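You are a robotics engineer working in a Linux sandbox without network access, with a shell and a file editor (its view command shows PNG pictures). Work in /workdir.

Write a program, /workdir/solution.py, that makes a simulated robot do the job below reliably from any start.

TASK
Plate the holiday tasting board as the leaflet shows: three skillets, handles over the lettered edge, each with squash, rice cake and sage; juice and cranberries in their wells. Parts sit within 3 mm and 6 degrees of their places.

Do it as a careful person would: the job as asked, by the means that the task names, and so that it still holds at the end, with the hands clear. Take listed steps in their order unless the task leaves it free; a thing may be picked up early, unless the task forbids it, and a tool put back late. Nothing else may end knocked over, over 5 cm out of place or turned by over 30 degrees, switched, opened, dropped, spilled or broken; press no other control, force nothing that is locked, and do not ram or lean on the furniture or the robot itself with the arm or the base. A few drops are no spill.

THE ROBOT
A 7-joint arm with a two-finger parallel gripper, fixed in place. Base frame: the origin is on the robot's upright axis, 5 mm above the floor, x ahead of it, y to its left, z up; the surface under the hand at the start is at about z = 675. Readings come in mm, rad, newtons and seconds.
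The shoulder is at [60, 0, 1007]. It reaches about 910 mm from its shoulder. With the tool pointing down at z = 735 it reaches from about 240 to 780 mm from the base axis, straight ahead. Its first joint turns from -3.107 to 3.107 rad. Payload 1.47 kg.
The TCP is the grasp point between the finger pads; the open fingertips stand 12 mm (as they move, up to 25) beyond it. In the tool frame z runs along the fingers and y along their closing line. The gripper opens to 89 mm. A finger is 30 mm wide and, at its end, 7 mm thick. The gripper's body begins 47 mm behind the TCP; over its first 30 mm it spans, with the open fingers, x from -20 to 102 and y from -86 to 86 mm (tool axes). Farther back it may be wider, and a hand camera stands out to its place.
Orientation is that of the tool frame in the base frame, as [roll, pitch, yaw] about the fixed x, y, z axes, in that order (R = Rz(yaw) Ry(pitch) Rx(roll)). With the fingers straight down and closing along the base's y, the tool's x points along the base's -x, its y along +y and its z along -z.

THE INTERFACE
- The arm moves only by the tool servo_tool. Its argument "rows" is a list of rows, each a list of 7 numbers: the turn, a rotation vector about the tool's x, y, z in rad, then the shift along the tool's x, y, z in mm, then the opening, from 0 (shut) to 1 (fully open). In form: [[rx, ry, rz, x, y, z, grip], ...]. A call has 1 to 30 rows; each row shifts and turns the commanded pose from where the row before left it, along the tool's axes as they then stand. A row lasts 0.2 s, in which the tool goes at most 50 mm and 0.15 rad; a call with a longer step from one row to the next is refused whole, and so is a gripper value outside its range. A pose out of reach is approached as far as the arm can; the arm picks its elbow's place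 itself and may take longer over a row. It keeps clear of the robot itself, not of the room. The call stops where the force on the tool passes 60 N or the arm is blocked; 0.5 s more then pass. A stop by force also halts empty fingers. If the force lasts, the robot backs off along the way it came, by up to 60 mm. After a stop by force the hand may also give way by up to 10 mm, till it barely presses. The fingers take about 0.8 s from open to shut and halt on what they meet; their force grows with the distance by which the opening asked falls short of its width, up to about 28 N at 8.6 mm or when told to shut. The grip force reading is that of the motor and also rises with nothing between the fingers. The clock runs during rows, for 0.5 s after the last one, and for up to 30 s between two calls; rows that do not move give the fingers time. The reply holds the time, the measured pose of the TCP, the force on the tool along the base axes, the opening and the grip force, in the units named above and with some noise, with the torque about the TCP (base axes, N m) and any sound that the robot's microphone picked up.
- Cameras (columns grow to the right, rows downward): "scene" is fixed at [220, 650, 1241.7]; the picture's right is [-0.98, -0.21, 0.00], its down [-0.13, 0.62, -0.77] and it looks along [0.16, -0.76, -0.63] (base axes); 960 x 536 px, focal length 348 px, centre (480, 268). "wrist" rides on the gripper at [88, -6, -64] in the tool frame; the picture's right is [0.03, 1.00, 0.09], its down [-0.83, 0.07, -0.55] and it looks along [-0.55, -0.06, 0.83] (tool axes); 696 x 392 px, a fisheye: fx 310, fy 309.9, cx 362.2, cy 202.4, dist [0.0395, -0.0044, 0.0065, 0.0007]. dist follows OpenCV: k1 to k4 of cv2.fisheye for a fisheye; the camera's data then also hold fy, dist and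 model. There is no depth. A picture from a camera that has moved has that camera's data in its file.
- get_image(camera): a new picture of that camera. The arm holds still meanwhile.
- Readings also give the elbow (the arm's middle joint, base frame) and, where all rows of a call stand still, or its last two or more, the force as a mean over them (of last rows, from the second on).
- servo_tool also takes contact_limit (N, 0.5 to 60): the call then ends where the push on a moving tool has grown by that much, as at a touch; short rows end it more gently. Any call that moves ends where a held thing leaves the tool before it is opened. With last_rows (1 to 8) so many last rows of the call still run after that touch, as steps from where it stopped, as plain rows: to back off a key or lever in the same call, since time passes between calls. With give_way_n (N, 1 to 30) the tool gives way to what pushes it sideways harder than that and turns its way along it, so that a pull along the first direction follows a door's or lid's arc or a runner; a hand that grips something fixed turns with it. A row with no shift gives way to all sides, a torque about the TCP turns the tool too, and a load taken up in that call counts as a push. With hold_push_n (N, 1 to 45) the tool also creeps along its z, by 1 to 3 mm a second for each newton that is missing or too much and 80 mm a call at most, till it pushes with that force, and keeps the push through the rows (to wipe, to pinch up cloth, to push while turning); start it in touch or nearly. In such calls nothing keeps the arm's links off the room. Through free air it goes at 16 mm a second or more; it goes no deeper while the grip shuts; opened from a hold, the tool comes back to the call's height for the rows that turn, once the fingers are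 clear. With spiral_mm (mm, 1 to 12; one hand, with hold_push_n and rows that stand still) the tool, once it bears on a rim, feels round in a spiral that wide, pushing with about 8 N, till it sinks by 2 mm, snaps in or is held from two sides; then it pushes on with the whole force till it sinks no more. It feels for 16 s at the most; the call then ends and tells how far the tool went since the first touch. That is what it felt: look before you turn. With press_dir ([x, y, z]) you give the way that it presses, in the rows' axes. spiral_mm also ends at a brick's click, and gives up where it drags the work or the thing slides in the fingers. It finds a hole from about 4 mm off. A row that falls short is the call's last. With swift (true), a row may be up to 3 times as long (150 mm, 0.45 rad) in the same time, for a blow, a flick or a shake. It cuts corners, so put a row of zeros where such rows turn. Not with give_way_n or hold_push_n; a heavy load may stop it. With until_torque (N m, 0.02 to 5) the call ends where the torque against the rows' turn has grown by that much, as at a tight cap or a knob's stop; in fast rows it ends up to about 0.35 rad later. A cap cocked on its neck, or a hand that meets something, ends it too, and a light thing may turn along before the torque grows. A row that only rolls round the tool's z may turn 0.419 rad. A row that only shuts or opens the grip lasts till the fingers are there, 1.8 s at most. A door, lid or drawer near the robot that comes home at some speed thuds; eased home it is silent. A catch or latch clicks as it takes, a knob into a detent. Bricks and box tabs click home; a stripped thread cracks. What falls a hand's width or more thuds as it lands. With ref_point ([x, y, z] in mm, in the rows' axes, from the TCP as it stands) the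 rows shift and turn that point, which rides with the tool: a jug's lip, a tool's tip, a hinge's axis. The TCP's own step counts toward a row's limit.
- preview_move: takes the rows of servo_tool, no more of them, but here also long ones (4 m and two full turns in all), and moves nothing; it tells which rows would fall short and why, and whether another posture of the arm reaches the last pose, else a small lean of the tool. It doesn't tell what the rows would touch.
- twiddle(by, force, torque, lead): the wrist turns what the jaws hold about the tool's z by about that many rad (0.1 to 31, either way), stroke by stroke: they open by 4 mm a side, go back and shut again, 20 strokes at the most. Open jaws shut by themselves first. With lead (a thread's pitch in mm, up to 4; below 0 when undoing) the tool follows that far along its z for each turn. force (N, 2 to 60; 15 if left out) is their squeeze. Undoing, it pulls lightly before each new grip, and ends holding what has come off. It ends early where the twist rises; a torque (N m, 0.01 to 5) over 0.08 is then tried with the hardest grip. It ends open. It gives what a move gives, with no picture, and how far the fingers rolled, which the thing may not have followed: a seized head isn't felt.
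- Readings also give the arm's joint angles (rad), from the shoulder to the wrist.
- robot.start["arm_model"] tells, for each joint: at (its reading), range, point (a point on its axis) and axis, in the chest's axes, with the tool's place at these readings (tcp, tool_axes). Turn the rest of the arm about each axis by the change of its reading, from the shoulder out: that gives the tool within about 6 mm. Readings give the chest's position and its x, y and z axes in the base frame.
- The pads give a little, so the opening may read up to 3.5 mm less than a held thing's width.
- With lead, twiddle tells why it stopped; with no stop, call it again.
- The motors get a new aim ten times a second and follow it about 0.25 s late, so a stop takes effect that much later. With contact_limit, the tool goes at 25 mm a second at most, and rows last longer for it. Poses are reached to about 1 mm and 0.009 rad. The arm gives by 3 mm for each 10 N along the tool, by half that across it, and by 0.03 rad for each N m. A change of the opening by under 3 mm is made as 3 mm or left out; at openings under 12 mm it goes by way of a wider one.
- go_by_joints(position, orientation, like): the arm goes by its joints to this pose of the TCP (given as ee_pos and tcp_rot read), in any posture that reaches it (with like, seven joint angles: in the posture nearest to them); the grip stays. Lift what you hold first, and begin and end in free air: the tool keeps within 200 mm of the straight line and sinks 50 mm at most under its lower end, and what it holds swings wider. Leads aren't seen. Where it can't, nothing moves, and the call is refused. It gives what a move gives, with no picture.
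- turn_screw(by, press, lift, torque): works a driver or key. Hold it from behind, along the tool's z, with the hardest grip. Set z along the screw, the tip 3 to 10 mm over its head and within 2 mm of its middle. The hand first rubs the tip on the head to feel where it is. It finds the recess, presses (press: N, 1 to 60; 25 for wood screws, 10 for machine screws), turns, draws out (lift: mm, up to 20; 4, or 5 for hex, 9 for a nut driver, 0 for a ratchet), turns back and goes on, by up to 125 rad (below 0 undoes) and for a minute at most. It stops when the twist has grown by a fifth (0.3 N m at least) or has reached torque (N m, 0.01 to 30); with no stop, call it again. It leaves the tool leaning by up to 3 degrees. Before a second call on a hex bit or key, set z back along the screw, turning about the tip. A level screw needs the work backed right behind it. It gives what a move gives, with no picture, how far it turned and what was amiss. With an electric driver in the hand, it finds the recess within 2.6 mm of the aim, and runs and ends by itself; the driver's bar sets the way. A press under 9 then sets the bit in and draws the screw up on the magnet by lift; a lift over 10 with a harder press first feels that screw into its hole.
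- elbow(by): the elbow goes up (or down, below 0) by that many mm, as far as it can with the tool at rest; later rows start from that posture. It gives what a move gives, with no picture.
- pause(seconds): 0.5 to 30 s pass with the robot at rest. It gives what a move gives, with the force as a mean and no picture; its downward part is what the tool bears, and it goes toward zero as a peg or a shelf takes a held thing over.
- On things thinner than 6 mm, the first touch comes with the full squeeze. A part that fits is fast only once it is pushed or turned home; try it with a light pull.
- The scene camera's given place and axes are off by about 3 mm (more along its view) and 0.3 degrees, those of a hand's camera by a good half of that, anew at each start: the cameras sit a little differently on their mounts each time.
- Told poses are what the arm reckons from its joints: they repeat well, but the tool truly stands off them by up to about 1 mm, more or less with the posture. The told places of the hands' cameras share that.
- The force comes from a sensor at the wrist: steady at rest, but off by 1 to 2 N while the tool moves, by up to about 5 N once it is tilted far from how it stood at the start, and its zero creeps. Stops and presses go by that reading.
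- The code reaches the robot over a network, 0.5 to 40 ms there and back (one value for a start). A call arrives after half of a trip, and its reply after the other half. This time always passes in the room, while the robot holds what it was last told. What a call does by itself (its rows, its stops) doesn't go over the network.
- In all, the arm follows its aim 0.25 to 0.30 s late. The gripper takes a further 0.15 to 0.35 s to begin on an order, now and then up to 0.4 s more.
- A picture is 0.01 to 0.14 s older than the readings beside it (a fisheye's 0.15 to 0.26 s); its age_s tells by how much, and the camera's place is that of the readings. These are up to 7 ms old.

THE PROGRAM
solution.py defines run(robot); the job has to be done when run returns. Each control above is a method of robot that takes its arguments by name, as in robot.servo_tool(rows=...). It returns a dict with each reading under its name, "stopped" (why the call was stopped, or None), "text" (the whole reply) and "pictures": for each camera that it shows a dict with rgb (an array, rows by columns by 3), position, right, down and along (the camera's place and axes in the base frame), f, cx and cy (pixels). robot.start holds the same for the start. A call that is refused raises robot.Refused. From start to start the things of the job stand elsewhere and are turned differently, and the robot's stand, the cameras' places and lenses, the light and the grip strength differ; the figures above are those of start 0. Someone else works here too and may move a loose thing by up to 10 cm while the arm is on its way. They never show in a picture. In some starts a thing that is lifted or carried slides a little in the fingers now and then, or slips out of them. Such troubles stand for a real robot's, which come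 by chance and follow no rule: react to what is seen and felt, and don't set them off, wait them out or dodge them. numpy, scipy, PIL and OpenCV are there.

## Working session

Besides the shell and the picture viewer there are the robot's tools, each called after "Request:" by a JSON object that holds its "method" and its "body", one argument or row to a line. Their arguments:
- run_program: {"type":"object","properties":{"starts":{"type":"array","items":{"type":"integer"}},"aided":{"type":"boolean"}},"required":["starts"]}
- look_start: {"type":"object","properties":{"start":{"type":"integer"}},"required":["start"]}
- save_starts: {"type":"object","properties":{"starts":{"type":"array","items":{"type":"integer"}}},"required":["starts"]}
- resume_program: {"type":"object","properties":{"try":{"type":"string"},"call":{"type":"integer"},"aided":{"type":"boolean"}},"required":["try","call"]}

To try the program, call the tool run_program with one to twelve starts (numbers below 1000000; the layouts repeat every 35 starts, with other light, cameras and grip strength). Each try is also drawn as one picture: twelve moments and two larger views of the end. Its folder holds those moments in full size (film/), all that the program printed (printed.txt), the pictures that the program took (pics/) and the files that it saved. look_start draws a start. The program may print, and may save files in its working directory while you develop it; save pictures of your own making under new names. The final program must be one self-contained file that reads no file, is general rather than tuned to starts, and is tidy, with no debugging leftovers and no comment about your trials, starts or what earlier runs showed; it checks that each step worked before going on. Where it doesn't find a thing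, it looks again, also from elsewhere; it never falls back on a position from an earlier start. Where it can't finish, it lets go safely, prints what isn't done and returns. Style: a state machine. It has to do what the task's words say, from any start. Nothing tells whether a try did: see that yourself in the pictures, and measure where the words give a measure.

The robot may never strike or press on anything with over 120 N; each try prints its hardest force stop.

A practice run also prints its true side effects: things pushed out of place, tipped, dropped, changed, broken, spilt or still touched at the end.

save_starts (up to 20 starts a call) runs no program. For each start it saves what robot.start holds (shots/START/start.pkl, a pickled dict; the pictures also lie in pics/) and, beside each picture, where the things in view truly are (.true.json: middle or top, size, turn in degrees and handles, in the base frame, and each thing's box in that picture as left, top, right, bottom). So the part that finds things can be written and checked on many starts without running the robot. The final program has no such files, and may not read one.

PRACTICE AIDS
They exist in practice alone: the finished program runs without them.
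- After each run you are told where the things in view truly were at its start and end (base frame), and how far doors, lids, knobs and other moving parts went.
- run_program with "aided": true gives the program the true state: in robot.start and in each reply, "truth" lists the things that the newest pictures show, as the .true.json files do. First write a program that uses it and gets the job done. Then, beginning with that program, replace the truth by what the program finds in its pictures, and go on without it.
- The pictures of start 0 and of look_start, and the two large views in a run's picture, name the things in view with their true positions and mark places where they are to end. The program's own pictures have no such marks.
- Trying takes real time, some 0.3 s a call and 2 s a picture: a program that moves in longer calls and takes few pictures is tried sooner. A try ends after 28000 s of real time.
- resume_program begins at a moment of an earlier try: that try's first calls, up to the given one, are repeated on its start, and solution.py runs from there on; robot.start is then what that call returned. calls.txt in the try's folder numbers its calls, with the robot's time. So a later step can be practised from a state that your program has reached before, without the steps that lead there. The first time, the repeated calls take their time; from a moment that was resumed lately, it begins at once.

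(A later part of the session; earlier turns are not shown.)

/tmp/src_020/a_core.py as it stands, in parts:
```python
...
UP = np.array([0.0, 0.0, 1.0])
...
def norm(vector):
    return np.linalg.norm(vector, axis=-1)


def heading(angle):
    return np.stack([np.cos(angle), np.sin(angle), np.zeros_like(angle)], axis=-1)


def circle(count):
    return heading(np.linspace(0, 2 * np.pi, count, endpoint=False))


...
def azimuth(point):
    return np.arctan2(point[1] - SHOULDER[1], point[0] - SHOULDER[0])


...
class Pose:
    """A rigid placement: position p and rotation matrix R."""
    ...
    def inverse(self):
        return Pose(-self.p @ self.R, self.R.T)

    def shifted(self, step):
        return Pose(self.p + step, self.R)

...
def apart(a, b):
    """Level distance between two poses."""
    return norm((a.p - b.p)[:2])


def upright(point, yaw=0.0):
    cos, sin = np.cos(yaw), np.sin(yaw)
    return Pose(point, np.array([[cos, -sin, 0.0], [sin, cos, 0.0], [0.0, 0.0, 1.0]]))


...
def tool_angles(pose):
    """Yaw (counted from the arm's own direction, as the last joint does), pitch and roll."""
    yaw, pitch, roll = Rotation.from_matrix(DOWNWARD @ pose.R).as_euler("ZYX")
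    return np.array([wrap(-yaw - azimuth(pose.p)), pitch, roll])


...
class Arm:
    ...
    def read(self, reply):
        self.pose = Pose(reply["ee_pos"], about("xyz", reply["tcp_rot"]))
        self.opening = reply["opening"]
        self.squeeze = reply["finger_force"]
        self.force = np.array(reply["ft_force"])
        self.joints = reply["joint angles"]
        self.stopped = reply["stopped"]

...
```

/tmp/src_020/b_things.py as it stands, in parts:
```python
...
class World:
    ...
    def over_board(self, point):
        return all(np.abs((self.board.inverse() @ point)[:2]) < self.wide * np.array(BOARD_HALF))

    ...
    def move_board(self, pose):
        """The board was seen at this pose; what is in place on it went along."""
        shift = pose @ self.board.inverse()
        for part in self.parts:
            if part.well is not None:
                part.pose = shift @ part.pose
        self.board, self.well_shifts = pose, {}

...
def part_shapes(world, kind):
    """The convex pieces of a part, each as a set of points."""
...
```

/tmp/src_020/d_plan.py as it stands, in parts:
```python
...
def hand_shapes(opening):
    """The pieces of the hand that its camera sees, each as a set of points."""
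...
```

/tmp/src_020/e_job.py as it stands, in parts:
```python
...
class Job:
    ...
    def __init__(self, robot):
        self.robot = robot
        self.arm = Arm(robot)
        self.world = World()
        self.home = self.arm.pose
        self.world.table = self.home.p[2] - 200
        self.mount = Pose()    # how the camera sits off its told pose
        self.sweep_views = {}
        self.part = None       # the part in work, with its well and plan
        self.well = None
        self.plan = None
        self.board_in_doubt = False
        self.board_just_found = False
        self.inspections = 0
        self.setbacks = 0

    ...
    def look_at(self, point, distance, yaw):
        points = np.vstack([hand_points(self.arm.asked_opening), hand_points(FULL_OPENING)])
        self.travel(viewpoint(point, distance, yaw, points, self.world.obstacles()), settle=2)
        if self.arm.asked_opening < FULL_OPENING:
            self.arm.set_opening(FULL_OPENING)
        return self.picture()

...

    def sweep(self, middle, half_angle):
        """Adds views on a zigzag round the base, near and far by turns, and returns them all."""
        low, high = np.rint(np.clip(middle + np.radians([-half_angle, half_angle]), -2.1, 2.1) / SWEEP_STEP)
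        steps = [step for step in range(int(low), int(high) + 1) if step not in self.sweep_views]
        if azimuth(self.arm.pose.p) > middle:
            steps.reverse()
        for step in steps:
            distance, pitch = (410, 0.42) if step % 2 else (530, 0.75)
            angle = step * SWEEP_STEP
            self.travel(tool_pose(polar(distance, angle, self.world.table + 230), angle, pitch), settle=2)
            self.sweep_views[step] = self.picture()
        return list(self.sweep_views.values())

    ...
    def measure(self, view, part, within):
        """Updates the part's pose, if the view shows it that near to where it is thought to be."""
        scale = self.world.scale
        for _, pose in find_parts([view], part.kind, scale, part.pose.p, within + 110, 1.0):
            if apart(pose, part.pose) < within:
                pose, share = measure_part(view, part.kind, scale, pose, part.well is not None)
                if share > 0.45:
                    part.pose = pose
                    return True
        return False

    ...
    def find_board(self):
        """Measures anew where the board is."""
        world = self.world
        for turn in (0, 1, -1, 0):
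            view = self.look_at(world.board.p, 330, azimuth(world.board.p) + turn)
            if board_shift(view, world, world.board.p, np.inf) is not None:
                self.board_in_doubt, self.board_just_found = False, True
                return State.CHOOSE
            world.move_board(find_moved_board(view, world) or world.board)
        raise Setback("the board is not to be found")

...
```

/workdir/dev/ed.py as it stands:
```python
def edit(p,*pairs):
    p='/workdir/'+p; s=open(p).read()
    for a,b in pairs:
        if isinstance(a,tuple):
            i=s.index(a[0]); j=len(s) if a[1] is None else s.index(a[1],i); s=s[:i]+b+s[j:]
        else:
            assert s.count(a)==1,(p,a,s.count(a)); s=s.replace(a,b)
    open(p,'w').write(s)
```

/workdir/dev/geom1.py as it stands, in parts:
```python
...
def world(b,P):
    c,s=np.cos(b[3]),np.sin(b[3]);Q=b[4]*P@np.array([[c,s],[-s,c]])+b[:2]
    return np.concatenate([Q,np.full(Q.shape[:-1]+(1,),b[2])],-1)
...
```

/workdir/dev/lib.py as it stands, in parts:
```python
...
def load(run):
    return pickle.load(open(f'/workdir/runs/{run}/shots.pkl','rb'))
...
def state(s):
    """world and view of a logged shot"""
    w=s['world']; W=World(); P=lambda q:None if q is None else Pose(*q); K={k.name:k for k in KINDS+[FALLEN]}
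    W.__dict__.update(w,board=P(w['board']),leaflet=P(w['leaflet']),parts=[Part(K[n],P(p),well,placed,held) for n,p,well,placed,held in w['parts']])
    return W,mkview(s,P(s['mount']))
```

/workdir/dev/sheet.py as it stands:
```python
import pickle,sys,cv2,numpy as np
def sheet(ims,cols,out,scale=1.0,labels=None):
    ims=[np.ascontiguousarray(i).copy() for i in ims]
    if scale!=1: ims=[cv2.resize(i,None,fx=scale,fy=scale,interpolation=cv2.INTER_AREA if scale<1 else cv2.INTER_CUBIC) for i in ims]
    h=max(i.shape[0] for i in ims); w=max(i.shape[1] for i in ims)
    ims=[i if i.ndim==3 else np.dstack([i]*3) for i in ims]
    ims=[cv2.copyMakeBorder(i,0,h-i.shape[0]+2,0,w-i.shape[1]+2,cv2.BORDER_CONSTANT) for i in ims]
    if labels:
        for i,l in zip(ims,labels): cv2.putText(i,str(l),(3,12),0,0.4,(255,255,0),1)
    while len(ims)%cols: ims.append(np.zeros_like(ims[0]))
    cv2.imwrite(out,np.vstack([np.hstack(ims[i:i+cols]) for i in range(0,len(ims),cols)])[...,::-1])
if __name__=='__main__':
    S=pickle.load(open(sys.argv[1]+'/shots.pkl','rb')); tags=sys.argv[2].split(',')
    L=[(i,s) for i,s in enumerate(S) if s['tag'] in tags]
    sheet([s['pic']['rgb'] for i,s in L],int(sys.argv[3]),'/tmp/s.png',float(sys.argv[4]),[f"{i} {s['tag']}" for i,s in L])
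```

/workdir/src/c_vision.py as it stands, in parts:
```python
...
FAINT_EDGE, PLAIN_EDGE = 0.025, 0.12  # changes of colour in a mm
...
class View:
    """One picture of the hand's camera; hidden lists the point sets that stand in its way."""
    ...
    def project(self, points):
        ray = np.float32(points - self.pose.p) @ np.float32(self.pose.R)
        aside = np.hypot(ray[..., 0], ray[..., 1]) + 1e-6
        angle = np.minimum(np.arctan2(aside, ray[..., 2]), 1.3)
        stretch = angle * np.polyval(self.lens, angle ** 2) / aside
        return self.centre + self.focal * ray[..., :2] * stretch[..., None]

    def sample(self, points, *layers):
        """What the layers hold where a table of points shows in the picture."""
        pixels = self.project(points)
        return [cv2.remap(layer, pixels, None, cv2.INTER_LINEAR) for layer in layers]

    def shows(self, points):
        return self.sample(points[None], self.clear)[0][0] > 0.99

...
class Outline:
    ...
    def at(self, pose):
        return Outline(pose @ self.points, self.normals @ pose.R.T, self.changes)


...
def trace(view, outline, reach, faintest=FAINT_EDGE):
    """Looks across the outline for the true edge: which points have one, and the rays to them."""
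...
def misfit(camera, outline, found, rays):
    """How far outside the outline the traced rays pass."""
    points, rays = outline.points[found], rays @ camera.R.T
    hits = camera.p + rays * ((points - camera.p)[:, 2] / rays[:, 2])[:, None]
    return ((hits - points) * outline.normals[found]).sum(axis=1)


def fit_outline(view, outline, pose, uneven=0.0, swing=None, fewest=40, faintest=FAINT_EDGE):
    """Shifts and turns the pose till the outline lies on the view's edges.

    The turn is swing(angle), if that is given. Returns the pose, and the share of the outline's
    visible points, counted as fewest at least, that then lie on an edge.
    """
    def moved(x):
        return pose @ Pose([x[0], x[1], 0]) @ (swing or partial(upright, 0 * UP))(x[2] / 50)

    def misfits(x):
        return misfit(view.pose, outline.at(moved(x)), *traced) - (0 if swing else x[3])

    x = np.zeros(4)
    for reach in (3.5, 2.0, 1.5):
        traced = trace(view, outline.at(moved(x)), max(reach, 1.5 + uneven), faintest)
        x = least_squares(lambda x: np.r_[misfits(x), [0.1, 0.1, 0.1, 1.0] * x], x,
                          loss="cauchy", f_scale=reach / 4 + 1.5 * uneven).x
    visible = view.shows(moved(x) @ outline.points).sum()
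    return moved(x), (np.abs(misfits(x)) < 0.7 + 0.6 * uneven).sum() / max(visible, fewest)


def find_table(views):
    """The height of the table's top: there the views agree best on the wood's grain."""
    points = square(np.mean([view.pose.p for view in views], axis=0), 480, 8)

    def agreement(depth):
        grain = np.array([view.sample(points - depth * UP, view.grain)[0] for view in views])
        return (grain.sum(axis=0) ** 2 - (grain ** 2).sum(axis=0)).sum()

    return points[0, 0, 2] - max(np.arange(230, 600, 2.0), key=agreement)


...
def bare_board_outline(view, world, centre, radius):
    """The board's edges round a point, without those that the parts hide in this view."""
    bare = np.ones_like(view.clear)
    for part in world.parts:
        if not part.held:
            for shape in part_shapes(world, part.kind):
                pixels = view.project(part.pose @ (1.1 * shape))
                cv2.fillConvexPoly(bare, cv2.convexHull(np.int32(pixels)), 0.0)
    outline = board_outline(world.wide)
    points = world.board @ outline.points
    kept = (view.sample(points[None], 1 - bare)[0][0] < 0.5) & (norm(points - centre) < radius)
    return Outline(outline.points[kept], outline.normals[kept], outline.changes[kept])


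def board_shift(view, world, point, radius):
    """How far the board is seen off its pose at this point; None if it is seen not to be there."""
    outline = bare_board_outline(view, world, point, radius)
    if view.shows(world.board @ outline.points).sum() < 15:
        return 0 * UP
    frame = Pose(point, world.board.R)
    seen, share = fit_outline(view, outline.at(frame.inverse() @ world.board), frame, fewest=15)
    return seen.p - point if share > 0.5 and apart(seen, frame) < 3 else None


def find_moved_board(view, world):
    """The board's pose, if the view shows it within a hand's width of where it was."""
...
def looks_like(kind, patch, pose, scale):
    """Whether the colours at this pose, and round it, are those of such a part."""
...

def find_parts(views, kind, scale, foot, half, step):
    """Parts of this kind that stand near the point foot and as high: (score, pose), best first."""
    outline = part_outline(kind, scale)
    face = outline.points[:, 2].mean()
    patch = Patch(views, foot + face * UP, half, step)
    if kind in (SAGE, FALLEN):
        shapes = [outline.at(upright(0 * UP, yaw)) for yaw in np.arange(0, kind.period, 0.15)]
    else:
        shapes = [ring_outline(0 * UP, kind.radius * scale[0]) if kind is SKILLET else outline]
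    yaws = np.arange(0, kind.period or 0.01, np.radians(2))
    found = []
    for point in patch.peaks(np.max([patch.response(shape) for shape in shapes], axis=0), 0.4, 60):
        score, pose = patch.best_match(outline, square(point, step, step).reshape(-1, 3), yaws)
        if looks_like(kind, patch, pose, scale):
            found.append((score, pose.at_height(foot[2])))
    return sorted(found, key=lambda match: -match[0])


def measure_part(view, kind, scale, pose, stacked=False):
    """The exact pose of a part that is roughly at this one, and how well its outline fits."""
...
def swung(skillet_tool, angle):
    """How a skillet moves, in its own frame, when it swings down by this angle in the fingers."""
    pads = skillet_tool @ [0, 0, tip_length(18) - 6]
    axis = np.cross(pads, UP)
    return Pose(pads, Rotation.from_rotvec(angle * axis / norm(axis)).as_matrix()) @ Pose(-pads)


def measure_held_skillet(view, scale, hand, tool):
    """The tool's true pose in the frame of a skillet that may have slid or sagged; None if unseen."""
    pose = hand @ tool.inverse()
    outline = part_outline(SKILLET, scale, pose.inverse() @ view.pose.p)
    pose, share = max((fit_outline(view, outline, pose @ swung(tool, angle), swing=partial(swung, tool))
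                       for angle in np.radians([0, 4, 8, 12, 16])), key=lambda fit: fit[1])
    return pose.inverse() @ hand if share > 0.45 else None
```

```bash
cd /workdir/dev && python - <<'EOF'
from ed import edit
edit('src/c_vision.py',
('''    pose, share = max((fit_outline(view, outline, pose @ swung(tool, angle), swing=partial(swung, tool))
                       for angle in np.radians([0, 4, 8, 12, 16])), key=lambda fit: fit[1])
''','''    fits = [fit_outline(view, outline, pose @ swung(tool, angle), swing=partial(swung, tool),
                        faintest=PLAIN_EDGE) for angle in np.radians([0, 4, 8, 12, 16])]
    pose, share = max(fits, key=lambda fit: fit[1])
'''))
EOF
cat > t9.py <<'EOF'
"""board_shift: share when in place and when displaced"""
from lib import *
import os
R={}; rng=np.random.default_rng(0)
def bs(view,world,point,radius,f):
    outline = bare_board_outline(view, world, point, radius); n=view.shows(world.board @ outline.points).sum()
    if n < 15: return None
    frame = Pose(point, world.board.R)
    seen, share = fit_outline(view, outline.at(frame.inverse() @ world.board), frame, fewest=15,faintest=f)
    return share,apart(seen,frame),n
for pat in sys.argv[1:]:
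  for d in sorted(glob.glob(f'/workdir/runs/{pat}*')):
    run=os.path.basename(d); S=load(run)
    for i,s in enumerate(S):
        hover=s['tag']=='carry' and S[i+1]['tag']!='carry'
        if not(hover or s['tag'] in('check','find_board','inspect')): continue
        W,v=state(s); hand=Pose(s['p'],s['R']); part=s['part'] is not None and W.parts[s['part']]
        if hover:
            tool=Pose(*s['hold']); point=hand.p-24*UP
            if not W.over_board((hand@tool.inverse()).p): continue
            v=View(s['pic'],Pose(*s['mount']),[hand@h for h in hand_shapes(s['opening'])+[tool.inverse()@(1.1*sh) for sh in part_shapes(W,part.kind)]]); radius=np.inf; tag='hover'
        elif s['tag']=='find_board' or not part: point,radius,tag=W.board.p,np.inf,'whole'
        else: point,radius,tag=part.pose.p,140,'well'
        B=W.board; D=B.shifted(rng.uniform(8,60)*heading(rng.uniform(0,7)))@upright(0*UP,rng.uniform(-.2,.2))
        for f in (0.025,0.05):
            W.board=B; a=bs(v,W,point,radius,f); W.board=D; b=bs(v,W,point,radius,f)
            if a and b: R.setdefault((tag,f),[]).append((*a,*b,run,i))
pickle.dump(R,open('/tmp/r_%s.pkl'%sys.argv[1],'wb'))
EOF
(python t9.py 021_start1 021_start0 &  python t9.py 021_start2 021_start6 021_start8 020 ; wait); python - <<'EOF'
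import pickle,numpy as np
np.set_printoptions(precision=2,suppress=True,linewidth=200)
A,B=[pickle.load(open(f'/tmp/r_021_start{i}.pkl','rb')) for i in (1,2)]
for k in sorted(A):
    L=A[k]+B[k]; a=np.array([l[:6] for l in L])
    print(k,len(a),'good',np.percentile(a[:,0],[0,2,10,50]),'shift',np.percentile(a[:,1],[50,90,98,100]),'bad',np.percentile(a[:,3],[10,50,90,98,100]),'badshift',np.percentile(a[:,4],[10,50]))
    print('    ',[(l[6][4:],l[7],float(round(l[0],2)),float(round(l[1],1)),int(l[2])) for l in L if l[0]<0.5 or l[1]>2][:14])
EOF
```

```text
('hover', 0.025) 227 good [0.45 0.61 0.73 0.86] shift [0.65 1.28 1.72 3.49] bad [0.09 0.16 0.28 0.39 0.52] badshift [0.56 1.72]
     [('start24', 87, 0.45, 3.5, 167)]
('hover', 0.05) 227 good [0.43 0.58 0.7  0.84] shift [0.64 1.27 1.69 3.5 ] bad [0.04 0.09 0.19 0.45 0.87] badshift [0.61 2.12]
     [('start24', 59, 0.46, 1.7, 181), ('start24', 87, 0.43, 3.5, 167)]
('well', 0.025) 229 good [0.74 0.78 0.87 0.96] shift [0.51 0.94 1.29 1.86] bad [0.09 0.15 0.24 0.4  0.91] badshift [0.78 2.01]
     []
('well', 0.05) 229 good [0.58 0.73 0.83 0.94] shift [0.51 0.92 1.29 1.86] bad [0.03 0.07 0.25 0.86 0.93] badshift [0.57 2.66]
     []
('whole', 0.025) 105 good [0.79 0.8  0.89 0.95] shift [0.42 0.98 1.27 3.35] bad [0.07 0.12 0.24 0.3  0.63] badshift [0.71 1.53]
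     [('start24', 104, 0.83, 3.3, 112)]
('whole', 0.05) 105 good [0.71 0.78 0.87 0.94] shift [0.42 0.98 1.26 3.38] bad [0.03 0.08 0.33 0.64 0.72] badshift [0.66 2.4 ]
     [('start24', 104, 0.82, 3.4, 112)]
```

```bash
cd /workdir/runs/021_start24 && head -12 log.txt; grep -n "board_shift" log.txt | awk '{$2=""; print}' | tr '\n' ';'; echo; grep -n -B14 -A8 "board_shift None" log.txt | cut -c1-170; grep -n -B10 -A6 "board_shift None" ../021_start10/log.txt | cut -c1-170
```

```text
SURVEY call 0 shot 0 
    go_by_joints [ 0.6 -0.3 -0.   1.9 -0.   1.3  0. ]
    find_table 835.91
    find_board 0.70 [426.1 -77.3 855.9] 168.00 364.80
CALIBRATE call 22 shot 7 
    calibrate 6 [425.5 -76.7 850.7] 167.59 360.18 [-0.2 -0.5  8.5] [-4.1  1.4  5.4] 0.33
    stop 44 stopped in row 16: the force on the tool changed by as much as was ask [367.9 -89.5 879.8] [ 0.  -0.3  0. ]
    stop 46 stopped in row 10: the force on the tool changed by as much as was ask [367.5 -89.2 880. ] [-0.2  0.   0.5]
    calibrate 6 [425.4 -76.7 854.7] 167.59 359.73 [-0.3  0.6  5. ] [-3.5  1.4  5.5] 0.32
TAKE_STOCK call 47 shot 13 
    measure_tall 99.79
    find_leaflet 0.96 [697.2  -8.  829.2] 0.15 440.00
42:  [-0.8 0.5 0. ] 0.74;48:  [-0.2 0.9 0. ] 0.84;65:  [-0.9 0.7 0. ] 0.87;74:  [-0.1 0.9 0. ] 0.78;103:  [0.3 1.2 0. ] 0.92;109:  [-0.4 0.8 0. ] 0.85;119:  [ 0.9 -0.1 0. ] 0.63;124:  [ 1. -0.3 0. ] 0.78;134:  [ 1.2 -0.3 0. ] 0.71;139:  [0. 0.6 0. ] 0.91;149:  [1. 0.8 0. ] 0.66;154:  [0.5 0.4 0. ] 0.79;164:  [ 0.5 -0.8 0. ] 0.51;170:  [-0. 0.5 0. ] 0.74;180:  [ 0.8 -0.4 0. ] 0.56;186:  [-0.1 0.4 0. ] 0.83;196:  [ 0.1 -0.4 0. ] 0.75;202:  [0.3 0.7 0. ] 0.87;212:  [ 0.6 -0.3 0. ] 0.75;218:  [0.1 0. 0. ] 0.94;228:  [ 1.4 -1.2 0. ] 0.65;234:  [ 0. -0.2 0. ] 0.93;244:  [-0.2 -0.4 0. ] 0.67;253:  [0.1 0.2 0. ]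 0.87;263:  [ 0.4 -0.8 0. ] 0.66;269:  [0.2 0.1 0. ] 0.86;281:  None 0.45;294:  [-0.2 -0. 0. ] 0.79;312:  [-0.6 0.1 0. ] 0.95;322:  [-0.5 0.4 0. ] 0.78;328:  [-0.5 0.3 0. ] 0.83;338:  [0.2 0.3 0. ] 0.83;345:  [-0.2 0.4 0. ] 0.96;355:  [-0.1 0.1 0. ] 0.92;361:  [-0.6 0.2 0. ] 1.00;366:  None 0.83;
267-    lower [ 0.6  0.1 -0.1] 1.50
268-CHECK call 382 shot 84 sage
269-    board_shift [0.2 0.1 0. ] 0.86
270-    RESULT sage True 0.97 0.50 [ 1. -0.  0.] true [ 1.7  0.1 -0.5] 0 tilt 0
271-CHOOSE call 386 shot 85 
272-LOOK call 386 shot 85 cranberry pot
273-    seen [ 469.9 -574.8  829.2] true - r 706 cost 1.21 [-0.   0.1  0. ] [-1.9  0.2  0. ] 0
274-GRASP call 389 shot 86 cranberry pot
275-    there 0.83 [-0.   0.3  0. ]
276-    grip 56.22 56.30 1.10
277-    stop 401 stopped in row 1: the held thing left the tool; the commanded pose is  [ 469.3 -574.3  873.3] [ 0.3 -0.1  0.2]
278-    grip 55.38 56.30 3.00
279-    width 56.77 56.30 ask 55.38 N 2.50
280-CARRY call 403 shot 87 cranberry pot
281:    board_shift None 0.45
282-  !! Setback('the board is not where it was')
283-SET_ASIDE call 407 shot 88 cranberry pot
284-CARRY call 407 shot 88 cranberry pot
285-    inhand - 56.30 2.60
286-SET_DOWN call 408 shot 88 cranberry pot
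287-    stop 410 stopped in row 18: the force on the tool changed by as much as was ask [ 298.5 -488.6  872.6] [ 0.3 -0.4  0.3]
288-    stop 412 stopped in row 7: the force on the tool changed by as much as was aske [ 298.2 -488.8  872.6] [ 0.3 -0.3  0.3]
289-    stop 414 stopped in row 7: the force on the tool changed by as much as was aske [ 298.2 -488.5  872.6] [ 0.2 -0.1  0.3]
--
352-    grip 8.70 21.60 27.20
353-    width 21.70 21.60 ask 8.70 N 28.50
354-CARRY call 506 shot 102 juice bottle
355-    board_shift [-0.1  0.1  0. ] 0.92
356-    inhand [ 1.6 -0.2  2.4]  tilt 0 21.60 28.10
357-SET_DOWN call 508 shot 103 juice bottle
358-    stop 510 stopped in row 11: the force on the tool changed by as much as was ask [ 544.6 -166.3  956.2] [ 0.5  0.2 -0.2]
359-    lower [-0.   0.1 -2.5] 28.00
360-CHECK call 512 shot 103 juice bottle
361-    board_shift [-0.6  0.2  0. ] 1.00
362-    RESULT juice bottle True 0.95 0.00 [ 0.7 -0.7  0. ] true [ 2.8  0.3 -0.4]  tilt 0
363-CHOOSE call 516 shot 104 
364-INSPECT call 516 shot 104 
365-FIND_BOARD call 516 shot 104 
366:    board_shift None 0.83
367-  !! TypeError("'Pose' object is not subscriptable")
368-  !! TypeError("'Pose' object is not subscriptable")
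369-cpu 33.05
330-    stop 483 stopped in row 11: the force on the tool changed by as much as was ask [ 524.3 -102.9  885.9] [ 0.2 -0.2 -1.2]
331-    lower [ 0.6  0.3 -0.1] 27.80
332-CHECK call 485 shot 102 juice bottle
333-    board_shift [-0.1 -0.5  0. ] 0.97
334-    RESULT juice bottle True 0.61 0.00 [-0.6  0.   0. ] true [-0.4 -0.2  0.5]  tilt 0
335-CHOOSE call 489 shot 103 
336-INSPECT call 489 shot 103 
337-FIND_BOARD call 489 shot 103 
338-    board_shift [0.  0.2 0. ] 0.95
339-    board_shift [-0.3 -0.   0. ] 0.96
340:    board_shift None 0.48
341-    board_shift [-0.3  0.5  0. ] 1.00
342-    board_shift [0.2 0.1 0. ] 1.00
343:    board_shift None 0.03
344-    board_shift [ 0.1 -0.4  0. ] 1.00
345-    board_shift [-0.1 -0.3  0. ] 1.00
346-    FINAL juice bottle True 0.42 0.00 true [0.5 0.2 0.5]  tilt 0
347-    FINAL juice bottle True 0.56 0.00 true [0.1 0.2 0.5]  tilt 0
348-    FINAL juice bottle True 0.71 0.00 true [-0.3 -0.1  0.5]  tilt 0
349-    FINAL skillet True 1.12 0.19 true [0.3 0.1 0.5] 0 tilt 0
```

```bash
cd /workdir/dev && cat > t10.py <<'EOF'
"""draw the board outline in shots"""
from lib import *
ims=[];lab=[]
for a in sys.argv[1:]:
    run,ix=a.split(':'); S=load(run)
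    for i in map(int,ix.split(',')):
        s=S[i]; W,v=state(s)
        im=cv2.resize((255*(s['pic']['rgb']/255.)**0.7).astype(np.uint8),None,fx=2,fy=2,interpolation=cv2.INTER_CUBIC)
        o=bare_board_outline(v,W,W.board.p,np.inf); pts=W.board@o.points
        for q,sh in zip(v.project(pts),v.shows(pts)):
            if sh: cv2.circle(im,tuple(np.int32(2*q+1)),1,(0,255,0),-1)
        b=[t for t in s['truth'] if 'board' in t['name']]
        print(run,i,s['tag'],s['kind'],b and (b[0]['centre'],b[0]['yaw'],b[0]['size']),W.board.p,np.degrees(W.board.yaw),W.wide*320,'age',s['pic'].get('age_s'),'cam',v.pose.p-W.board.p,tool_angles(Pose(s['p'],s['R'])))
        ims.append(im); lab.append(f"{run} {i} {s['tag']}")
sheet(ims,2,'/tmp/s.png',0.7,lab)
EOF
python t10.py 021_start24:87,104 021_start10:105,108
```

```text
021_start24 87 carry cranberry pot ([426.0, -76.0, 842.0], 168.0, [359.0, 203.0, 25.0]) [425.4  -76.69 854.7 ] 167.59162072856373 359.7336508532339 age 0.195 cam [-165.75  -93.62  134.79] [-1.88  0.16  0.  ]
021_start24 104 find_board None ([426.0, -76.0, 842.0], 168.0, [359.0, 203.0, 25.0]) [425.4  -76.69 854.7 ] 167.59162072856373 359.7336508532339 age 0.193 cam [  8.37   3.55 324.76] [ 0.   0.3 -0. ]
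021_start10 105 find_board sage ([393.0, -151.0, 778.0], -136.0, [331.0, 187.0, 23.0]) [ 393.24 -151.04  789.8 ] -135.68573452015428 331.541281867814 age 0.167 cam [ 24.82   5.39 220.41] [ 0.   0.1 -0. ]
021_start10 108 find_board juice bottle ([393.0, -151.0, 778.0], -136.0, [331.0, 187.0, 23.0]) [ 393.24 -151.04  789.8 ] -135.68573452015428 331.541281867814 age 0.185 cam [ 52.84 -43.71 269.  ] [ 0.   0.3 -0. ]
```

View /tmp/s.png

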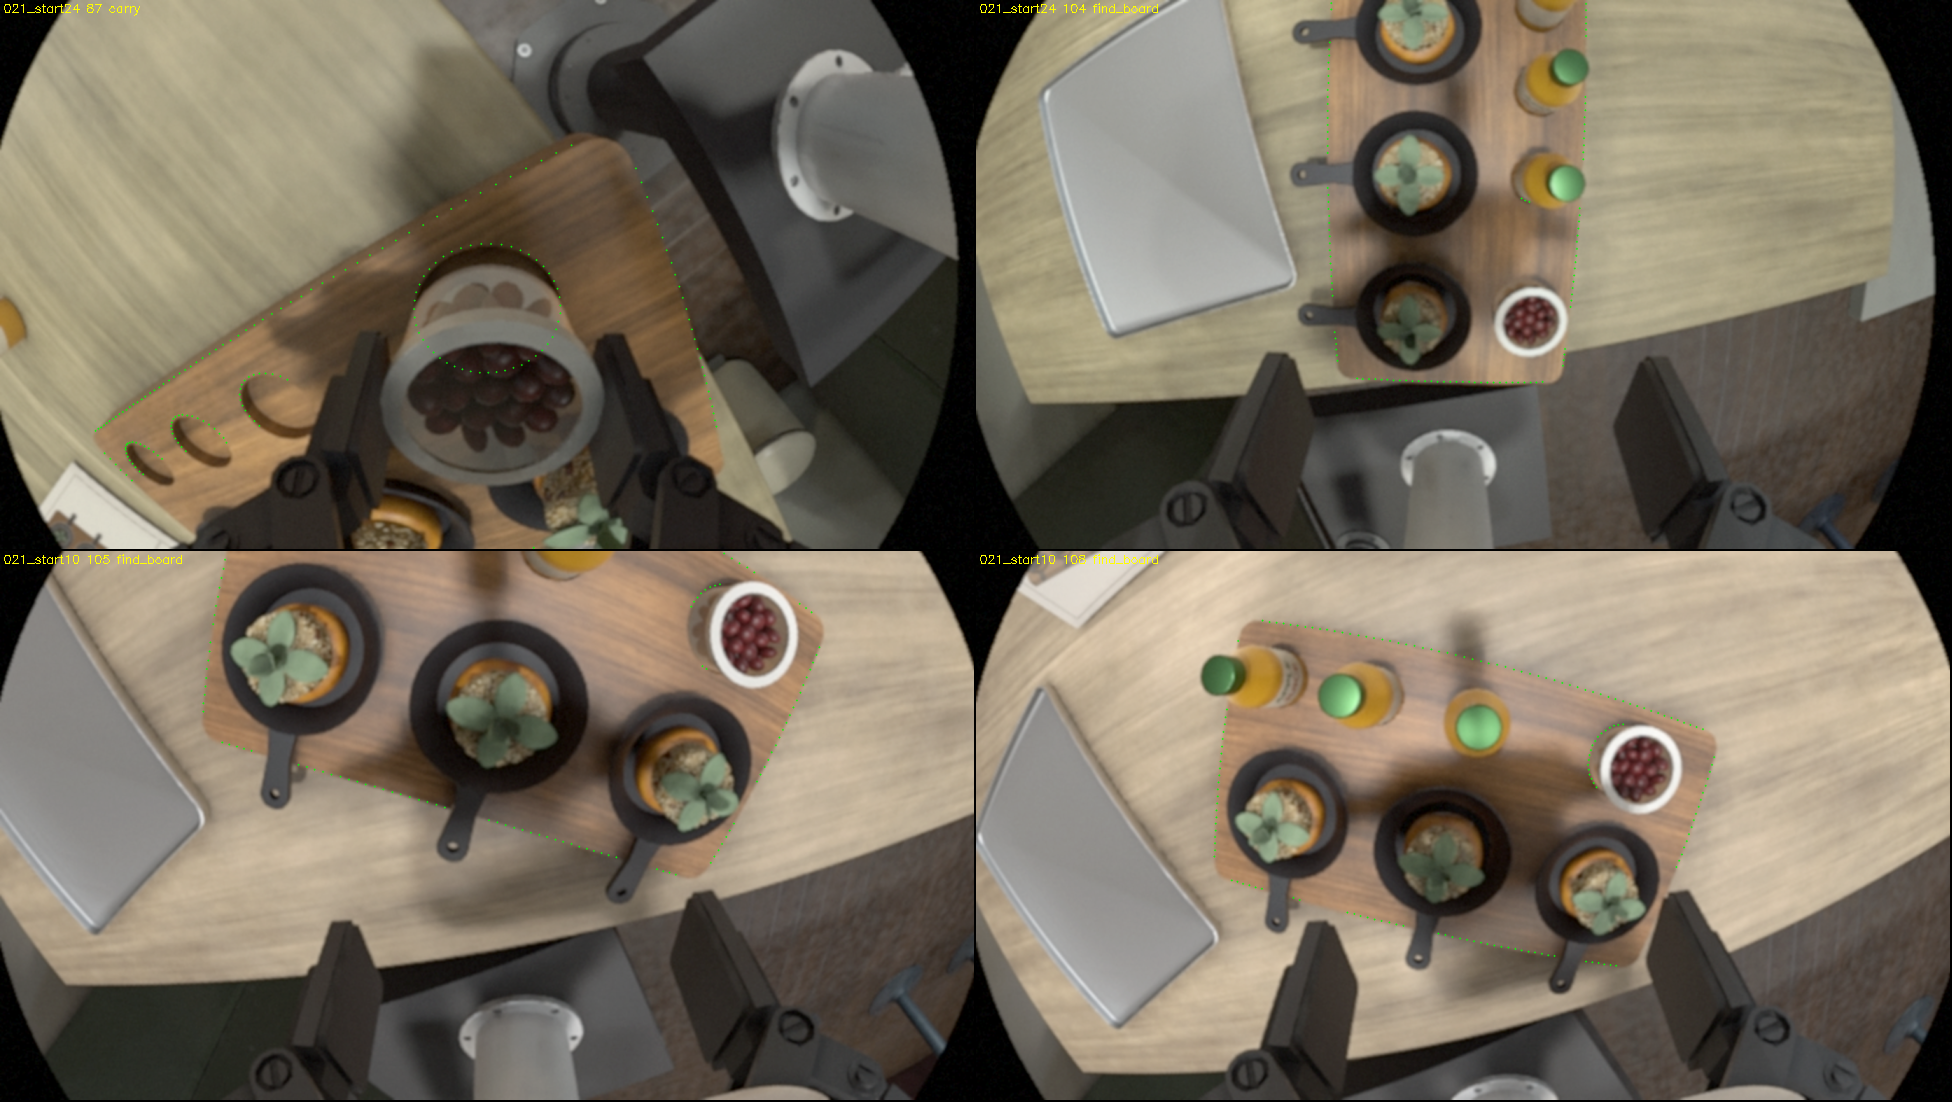

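```bash
cd /workdir/dev && cat > t11.py <<'EOF'
from lib import *
import lib
_ls=least_squares
def ls(*a,**k):
    r=_ls(*a,**k); print('   x',r.x,len(r.fun),r.nfev); return r
lib.least_squares=ls
for run,i,rad in (('021_start24',104,np.inf),('021_start10',105,140),('021_start10',108,140)):
    s=load(run)[i]; W,v=state(s); point=W.board.p if rad>1000 else W.parts[s['part']].pose.p
    print(run,i,board_shift(v,W,point,rad))
    o=bare_board_outline(v,W,point,rad); O=o.at(W.board); f,rays=trace(v,O,3.5); m=misfit(v.pose,O,f,rays)
    for n in ([1,0],[-1,0],[0,1],[0,-1]):
        sel=(o.normals[f][:,:2]@n>0.999)&~o.changes[f].any(1); print('  side',n,m[sel].round(1))
    print('  wells',m[o.changes[f].any(1)].round(1))
EOF
python t11.py
```

```text
   x [ 3.16 -0.23  0.01 -0.16] 108 7
   x [ 3.29 -0.23 -0.   -0.14] 113 5
   x [ 3.34 -0.23 -0.01 -0.16] 112 6
021_start24 104 None
  side [1, 0] [-0.1  0.1  3.4  2.9  3.3  3.4  3.3  3.5  3.5  3.4  3.3  3.1  3.1  3.1  3.1  3.2  3.3  2.9  2.8  2.6  2.4  1.4  1.5  1.4]
  side [-1, 0] []
  side [0, 1] [ 1.1  0.9  0.9  0.6  0.2 -0.1 -0.4 -0.4 -0.5 -0.8 -0.7 -0.6 -0.5 -0.6 -0.7 -0.9 -0.9 -0.8 -0.6 -0.2 -0.2 -0.4 -0.4 -0.4 -0.4 -0.4 -0.2 -0.4 -0.4 -0.4 -0.2 -0.4 -0.5 -0.5 -0.6 -0.6]
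  side [0, -1] [-0.4 -0.4 -0.3  0.  -0.1 -0.3 -0.3 -0.1  0.2  0.2  0.1  0.2  0.2 -0.  -0.2 -0.1  0.1  0.1  0.1 -0.  -0.   0.1  0.  -0.   0.1  0.1  0.2 -0.   0.1  0.2  0.4 -0.   0.   0.1  0.2  0.1  0.1  0.8  0.5
  0.2  0.1  0. ]
  wells [2.3 2.5]
   x [ 1.69  1.78 -0.16  1.9 ] 47 9
   x [ 1.23  1.47 -0.18  1.37] 31 9
   x [-0.15  0.14 -0.16  0.01] 26 5
021_start10 105 None
  side [1, 0] []
  side [-1, 0] []
  side [0, 1] []
  side [0, -1] [ 0.7  0.6  0.5  0.4  0.1 -0.1 -0.1 -0.3 -0.3 -0.3 -0.3 -0.3 -0.3 -0.3 -0.4 -0.5 -0.5 -0.4 -0.3 -0.   0.1  0.2  0.2  0.2  0.4  0.4  0.6  0.7  0.7  0.6  0.5  0.5  0.6  0.7 -0.3]
  wells [ 1.6  1.5  1.4  1.4  0.4 -0.2 -0.2  0.1]
   x [-1.66  1.71  0.05 -1.61] 69 13
   x [-2.47  2.54  0.05 -2.47] 67 7
   x [ 0.58  0.03  1.24 -0.  ] 6 11
021_start10 108 None
  side [1, 0] []
  side [-1, 0] []
  side [0, 1] [-0.   0.4  0.4  0.4  0.3  0.3  0.2  0.1  0.1  0.  -0.   0.  -0.1  0.   0.   0.   0.   0.3  0.2  0.1 -0.  -0.  -0.   0.1 -0.   0.   0.  -0.1  0.1  0.1  0.2  0.2  0.2  0.1 -0.  -0.   0.1  0.1  0.2
  0.1 -0.   0.  -0.1 -0.   0.1  0.2  0.1  0.1 -0.  -0.1 -0.1 -0.1 -0.3]
  side [0, -1] []
  wells [ 3.   1.8  1.5  1.4  1.2  0.9  0.4  0.1 -0.3 -0.2 -0.2  0.1]
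```

```bash
cd /workdir/dev && python - <<'EOF'
from ed import edit
edit('src/c_vision.py',
(('def fit_outline(','def find_table('),'''def fit_outline(view, outline, pose, *, reach=3.5, uneven=0.0, faintest=FAINT_EDGE, fewest=40,
                true_size=False, turn=partial(upright, 0 * UP)):
    """Shifts and turns the pose till the outline lies on the view's edges.

    Returns the pose, and the share of the outline's visible points, counted as fewest at least,
    that then lie on an edge.
    """
    def moved(x):
        return pose @ Pose([x[0], x[1], 0]) @ turn(x[2] / 50)

    def misfits(x):
        return misfit(view.pose, outline.at(moved(x)), *traced) - (0 if true_size else x[3])

    x = np.zeros(4)
    for within in (reach, 2.0, 1.5):
        traced = trace(view, outline.at(moved(x)), max(within, 1.5 + uneven), faintest)
        x = least_squares(lambda x: np.r_[misfits(x), [0.1, 0.1, 0.1, 1.0] * x], x,
                          loss="cauchy", f_scale=within / 4 + 1.5 * uneven).x
    visible = view.shows(moved(x) @ outline.points).sum()
    return moved(x), (np.abs(misfits(x)) < 0.7 + 0.6 * uneven).sum() / max(visible, fewest)


'''),
('''    fits = [fit_outline(view, outline, pose @ swung(tool, angle), swing=partial(swung, tool),
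                        faintest=PLAIN_EDGE) for angle in np.radians([0, 4, 8, 12, 16])]
''','''    fits = [fit_outline(view, outline, pose @ swung(tool, angle), faintest=PLAIN_EDGE,
                        true_size=True, turn=partial(swung, tool))
            for angle in np.radians([0, 4, 8, 12, 16])]
'''),
('''    """The board's edges round a point, without those that the parts hide in this view."""''',
 '''    """The board's edges round a point that stand out in this view and are not behind parts."""'''),
('''    points = world.board @ outline.points
    kept = (view.sample(points[None], 1 - bare)[0][0] < 0.5) & (norm(points - centre) < radius)
''','''    edges = outline.at(world.board)
    side_shows = ((view.pose.p - edges.points) * edges.normals).sum(axis=1) > 0
    kept = ((view.sample(edges.points[None], 1 - bare)[0][0] < 0.5)
            & (norm(edges.points - centre) < radius) & (outline.changes.any(axis=1) | ~side_shows))
'''),
('''    seen, share = fit_outline(view, outline.at(frame.inverse() @ world.board), frame, fewest=15)
    return seen.p - point if share > 0.5 and''','''    seen, share = fit_outline(view, outline.at(frame.inverse() @ world.board), frame,
                              reach=2.0, fewest=15, true_size=True)
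    return seen.p - point if share > 0.45 and'''),
('pixels = view.project(part.pose @ (1.1 * shape))','pixels = view.project(part.pose @ (shape * [1.2, 1.2, 1.05]))'),
)
import re
s=open('t9.py').read().replace("fewest=15,faintest=f)","fewest=15,reach=2.0,true_size=f)").replace("(0.025,0.05)","(False,True)"); open('t9.py','w').write(s)
EOF
cat > t9b.py <<'EOF'
import pickle,numpy as np
np.set_printoptions(precision=2,suppress=True,linewidth=200)
A,B=[pickle.load(open(f'/tmp/r_021_start{i}.pkl','rb')) for i in (1,2)]
for k in sorted(A):
    L=A[k]+B[k]; a=np.array([l[:6] for l in L])
    print(k,len(a),'good',np.percentile(a[:,0],[0,2,10,50]),'shift',np.percentile(a[:,1],[50,90,98,100]),'bad',np.percentile(a[:,3],[10,50,90,98,100]),'badshift',np.percentile(a[:,4],[10,50]))
    print('    ',[(l[6][4:],l[7],float(round(l[0],2)),float(round(l[1],1)),int(l[2])) for l in L if l[0]<0.55 or l[1]>1.7][:14])
EOF
(python t9.py 021_start1 021_start0 &  python t9.py 021_start2 021_start6 021_start8 020 ; wait); python t9b.py; python rep.py 021 | grep -v maxN
```

```text
('hover', False) 226 good [0.54 0.61 0.73 0.87] shift [0.65 1.3  1.58 1.9 ] bad [0.07 0.15 0.25 0.37 0.42] badshift [0.52 1.41]
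     [('start24', 59, 0.54, 0.7, 150), ('start24', 75, 0.66, 1.8, 187), ('start6', 85, 0.85, 1.7, 73), ('start8', 44, 0.82, 1.8, 119), ('start8', 56, 0.77, 1.9, 132)]
('hover', True) 226 good [0.56 0.6  0.7  0.86] shift [0.68 1.34 1.81 2.08] bad [0.07 0.15 0.26 0.35 0.4 ] badshift [0.5  1.26]
     [('start1', 84, 0.62, 2.0, 80), ('start10', 101, 0.73, 1.8, 23), ('start24', 75, 0.65, 1.8, 187), ('start6', 22, 0.81, 1.8, 132), ('start8', 28, 0.93, 1.9, 116), ('start8', 44, 0.86, 1.9, 119), ('start8', 56, 0.79, 2.1, 132)]
('well', False) 229 good [0.72 0.78 0.87 0.96] shift [0.51 0.91 1.22 1.57] bad [0.07 0.14 0.25 0.38 0.94] badshift [0.62 1.61]
     []
('well', True) 229 good [0.76 0.8  0.87 0.96] shift [0.51 0.89 1.18 1.53] bad [0.08 0.14 0.25 0.42 0.78] badshift [0.58 1.45]
     []
('whole', False) 105 good [0.79 0.82 0.9  0.97] shift [0.43 0.97 1.33 3.39] bad [0.06 0.12 0.23 0.29 0.33] badshift [0.44 1.34]
     [('start24', 104, 0.83, 3.4, 107)]
('whole', True) 105 good [0.66 0.75 0.82 0.95] shift [0.44 0.94 1.53 3.18] bad [0.06 0.11 0.21 0.3  0.3 ] badshift [0.4  1.28]
     [('start24', 104, 0.84, 3.2, 107)]
021_start0 board [ 0.5 -0.6] | skil 0.6 0.6 1.3 | squa 1.2/0.6 0.2/0.8 1.8/0.6 | rice 0.9/1.0 0.8/1.0 1.8/0.0 | sage 1.5/1.0 0.8/0.0 1.8/0.0 | juic 0.9 0.7 0.8
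021_start1 board [-0.4  1.2] | skil 1.9 0.9 1.0 | squa 1.4/1.6 1.6/1.4 1.3/0.4 | rice 1.4/0.0 1.2/1.0 1.3/0.0 | sage 1.4/0.0 1.6/1.0 0.5/1.0 | juic 1.5 1.5 1.0
021_start10 board [-0.2  0. ] | skil 0.5 0.1 1.4 | squa 0.9/0.4 0.4/0.4 1.2/1.4 | rice 0.9/1.0 0.4/0.0 1.1/1.0 | sage 0.9/0.0 1.4/1.4 1.1/0.0 | juic 0.8 0.4 0.4
021_start11 board [-0.6 -0.3] | skil 0.7 0.7 0.4 | squa 0.6/0.5 0.6/0.9 0.9/0.5 | rice 1.5/1.0 1.3/1.0 0.3/1.0 | sage 1.5/2.2 0.6/1.0 0.3/0.0 | juic 1.1 0.7 1.4
021_start15 board [-0.2  0.9] | skil 1.8 0.6 1.4 | squa 360.1/360.4 254.4/254.6 149.0/149.5 | rice 417.0/57.4 311.2/57.4 205.5/57.4 | sage 501.8/127.3 46° 397.8/90.1 38° 292.8/90.1 38° | juic 0.3 1.0 0.9
021_start19 board [-0.4 -0.1] | skil 0.9 0.9 1.8 | squa 0.4/1.3 0.5/1.3 0.5/2.4 | rice 0.6/1.0 0.5/1.0 0.5/1.0 | sage 0.4/1.0 0.5/1.0 0.5/0.0 | juic 1.1 0.9 0.4
021_start21 board [-0.1 -0.2] | skil 2.3 1.0 1.5 | squa 2.3/0.2 0.9/1.2 0.6/1.3 | rice 1.2/1.4 0.4/1.0 0.7/1.0 | sage 1.2/0.0 0.9/1.0 0.7/0.0 | juic 0.7 1.2 1.2
021_start24 board [0.6 0.7] | skil 1.4 0.9 0.9 | squa 0.5/0.9 1.3/1.0 0.3/0.9 | rice 1.5/1.0 1.4/1.0 1.0/1.0 | sage 1.5/0.0 1.3/1.0 1.0/0.0 | juic 1.1 1.7 2.1
021_start6 board [-0.1 -0.4] | skil 0.7 1.3 1.1 | squa 0.9/1.7 0.7/0.6 0.6/1.7 | rice 0.9/0.0 1.5/1.0 1.4/1.0 | sage 0.9/0.0 2.1/1.0 1.4/0.0 | juic 1.0 1.7 0.3
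021_start8 board [0.3 0.1] | skil 0.4 1.0 1.1 | squa 1.0/1.2 0.8/0.7 1.0/0.8 | rice 1.8/1.4 1.4/2.0 1.0/1.0 | sage 1.8/2.2 0.7/1.4 1.7/1.0 | juic 0.9 0.4 0.7
```

```bash
cd /workdir && diff -r /tmp/src_020 src | head -120
```

```text
diff -r /tmp/src_020/c_vision.py src/c_vision.py
6a7
> FAINT_EDGE, PLAIN_EDGE = 0.025, 0.12  # changes of colour in a mm
194c195
< def trace(view, outline, reach):
---
> def trace(view, outline, reach, faintest=FAINT_EDGE):
204c205
<     found = (clear.min(axis=1) > 0.99) & (strength.max(axis=1) > 0.025)
---
>     found = (clear.min(axis=1) > 0.99) & (strength.max(axis=1) > faintest)
215c216,217
< def fit_outline(view, outline, pose, uneven=0.0, swing=None, fewest=40):
---
> def fit_outline(view, outline, pose, *, reach=3.5, uneven=0.0, faintest=FAINT_EDGE, fewest=40,
>                 true_size=False, turn=partial(upright, 0 * UP)):
218,219c220,221
<     The turn is swing(angle), if that is given. Returns the pose, and the share of the outline's
<     visible points, counted as fewest at least, that then lie on an edge.
---
>     Returns the pose, and the share of the outline's visible points, counted as fewest at least,
>     that then lie on an edge.
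222c224
<         return pose @ Pose([x[0], x[1], 0]) @ (swing or partial(upright, 0 * UP))(x[2] / 50)
---
>         return pose @ Pose([x[0], x[1], 0]) @ turn(x[2] / 50)
225c227
<         return misfit(view.pose, outline.at(moved(x)), *traced) - (0 if swing else x[3])
---
>         return misfit(view.pose, outline.at(moved(x)), *traced) - (0 if true_size else x[3])
228,229c230,231
<     for reach in (3.5, 2.0, 1.5):
<         traced = trace(view, outline.at(moved(x)), max(reach, 1.5 + uneven))
---
>     for within in (reach, 2.0, 1.5):
>         traced = trace(view, outline.at(moved(x)), max(within, 1.5 + uneven), faintest)
231c233
<                           loss="cauchy", f_scale=reach / 4 + 1.5 * uneven).x
---
>                           loss="cauchy", f_scale=within / 4 + 1.5 * uneven).x
264c266
<     """The board's edges round a point, without those that the parts hide in this view."""
---
>     """The board's edges round a point that stand out in this view and are not behind parts."""
269c271
<                 pixels = view.project(part.pose @ (1.1 * shape))
---
>                 pixels = view.project(part.pose @ (shape * [1.2, 1.2, 1.05]))
272,273c274,277
<     points = world.board @ outline.points
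<     kept = (view.sample(points[None], 1 - bare)[0][0] < 0.5) & (norm(points - centre) < radius)
---
>     edges = outline.at(world.board)
>     side_shows = ((view.pose.p - edges.points) * edges.normals).sum(axis=1) > 0
>     kept = ((view.sample(edges.points[None], 1 - bare)[0][0] < 0.5)
>             & (norm(edges.points - centre) < radius) & (outline.changes.any(axis=1) | ~side_shows))
283,284c287,289
<     seen, share = fit_outline(view, outline.at(frame.inverse() @ world.board), frame, fewest=15)
<     return seen.p - point if share > 0.5 and apart(seen, frame) < 3 else None
---
>     seen, share = fit_outline(view, outline.at(frame.inverse() @ world.board), frame,
>                               reach=2.0, fewest=15, true_size=True)
>     return seen.p - point if share > 0.45 and apart(seen, frame) < 3 else None
463,464c468,471
<     pose, share = max((fit_outline(view, outline, pose @ swung(tool, angle), swing=partial(swung, tool))
<                        for angle in np.radians([0, 4, 8, 12, 16])), key=lambda fit: fit[1])
---
>     fits = [fit_outline(view, outline, pose @ swung(tool, angle), faintest=PLAIN_EDGE,
>                         true_size=True, turn=partial(swung, tool))
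>             for angle in np.radians([0, 4, 8, 12, 16])]
>     pose, share = max(fits, key=lambda fit: fit[1])
```

```bash
cd /workdir/dev && python - <<'EOF'
from ed import edit
edit('src/c_vision.py',
('''def find_parts(views, kind, scale, foot, half, step):
    """Parts of this kind that stand near the point foot and as high: (score, pose), best first."""
''','''def find_parts(views, kind, scale, foot, half, step, sure=np.inf):
    """Parts of this kind that stand near the point foot and as high: (score, pose), best first.

    An outline whose score is over sure counts whatever its colours, which glare can wash out.
    """
'''),
('        if looks_like(kind, patch, pose, scale):','        if score > sure or looks_like(kind, patch, pose, scale):'),
)
edit('src/e_job.py',
('part.pose.p, within + 110, 1.0):','part.pose.p, within + 110, 1.0, sure=0.8):'),
('''        for turn in (0, 1, -1, 0):
            view = self.look_at(world.board.p, 330, azimuth(world.board.p) + turn)
''','''        for earlier_looks, turn in enumerate((0, 1.5, -1, 0, 1)):
            view = self.look_at(world.board.p, 330, azimuth(world.board.p) + turn)
'''),
('''            world.move_board(find_moved_board(view, world) or world.board)
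''','''            if earlier_looks:
                world.move_board(find_moved_board(view, world) or world.board)
'''),
('''        self.sweep_views = {}
        self.part = None ''','''        self.sweep_views = {}
        self.sweeps = 0
        self.part = None '''),
('''    def sweep(self, middle, half_angle):
        """Adds views on a zigzag round the base, near and far by turns, and returns them all."""
''','''    def sweep(self, middle, half_angle):
        """Adds views on a zigzag round the base, and returns them all.

        A sweep that starts afresh looks from far where the one before looked from near.
        """
        self.sweeps += not self.sweep_views
'''),
('(410, 0.42) if step % 2 else (530, 0.75)','(530, 0.75) if (step + self.sweeps) % 2 else (410, 0.42)'),
)
EOF
cat > t12.py <<'EOF'
"""shares of still_there (true vs displaced) and scores of outlines where the part is absent"""
from lib import *
import os,collections
R=collections.defaultdict(list); rng=np.random.default_rng(1)
for pat in sys.argv[1:]:
  for d in sorted(glob.glob(f'/workdir/runs/{pat}*')):
    run=os.path.basename(d); S=load(run)
    for i,s in enumerate(S):
        if s['tag']=='grasp' and not s['hold']:
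            W,v=state(s); p=W.parts[s['part']]
            a,sa=measure_part(v,p.kind,W.scale,p.pose)
            q=p.pose.shifted(rng.uniform(12,60)*heading(rng.uniform(0,7))); b,sb=measure_part(v,p.kind,W.scale,q)
            R[p.kind.name].append((sa,apart(a,p.pose),sb,apart(b,q)))
for k,L in R.items():
    a=np.array(L); print(k,len(a),'good',np.percentile(a[:,0],[0,5,10,50]),'d',np.percentile(a[:,1],[50,90,100]),'bad',np.percentile(a[:,2],[10,50,90,100]),'passes',((a[:,2]>=.4)&(a[:,3]<=4)).mean().round(2))
EOF
python t12.py 021 020
```

```text
skillet 53 good [0.34 0.56 0.7  0.9 ] d [0.51 2.48 3.36] bad [0.19 0.38 0.54 0.71] passes 0.49
squash 39 good [0.9  0.91 0.96 1.  ] d [1.3  1.88 2.1 ] bad [0.28 0.42 0.55 0.82] passes 0.56
rice cake 41 good [0.92 0.92 0.93 0.98] d [0.65 1.08 1.25] bad [0.21 0.43 0.57 0.95] passes 0.56
sage 49 good [0.72 0.74 0.77 0.83] d [0.39 1.22 1.89] bad [0.06 0.3  0.53 0.65] passes 0.27
cranberry pot 15 good [0.6  0.62 0.67 0.81] d [0.59 1.29 1.35] bad [0.2  0.31 0.43 0.55] passes 0.27
juice bottle 48 good [0.78 0.84 0.93 1.  ] d [0.72 1.38 2.13] bad [0.18 0.34 0.57 0.74] passes 0.44
fallen bottle 1 good [0.58 0.58 0.58 0.58] d [1.25 1.25 1.25] bad [0.47 0.47 0.47 0.47] passes 1.0
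```

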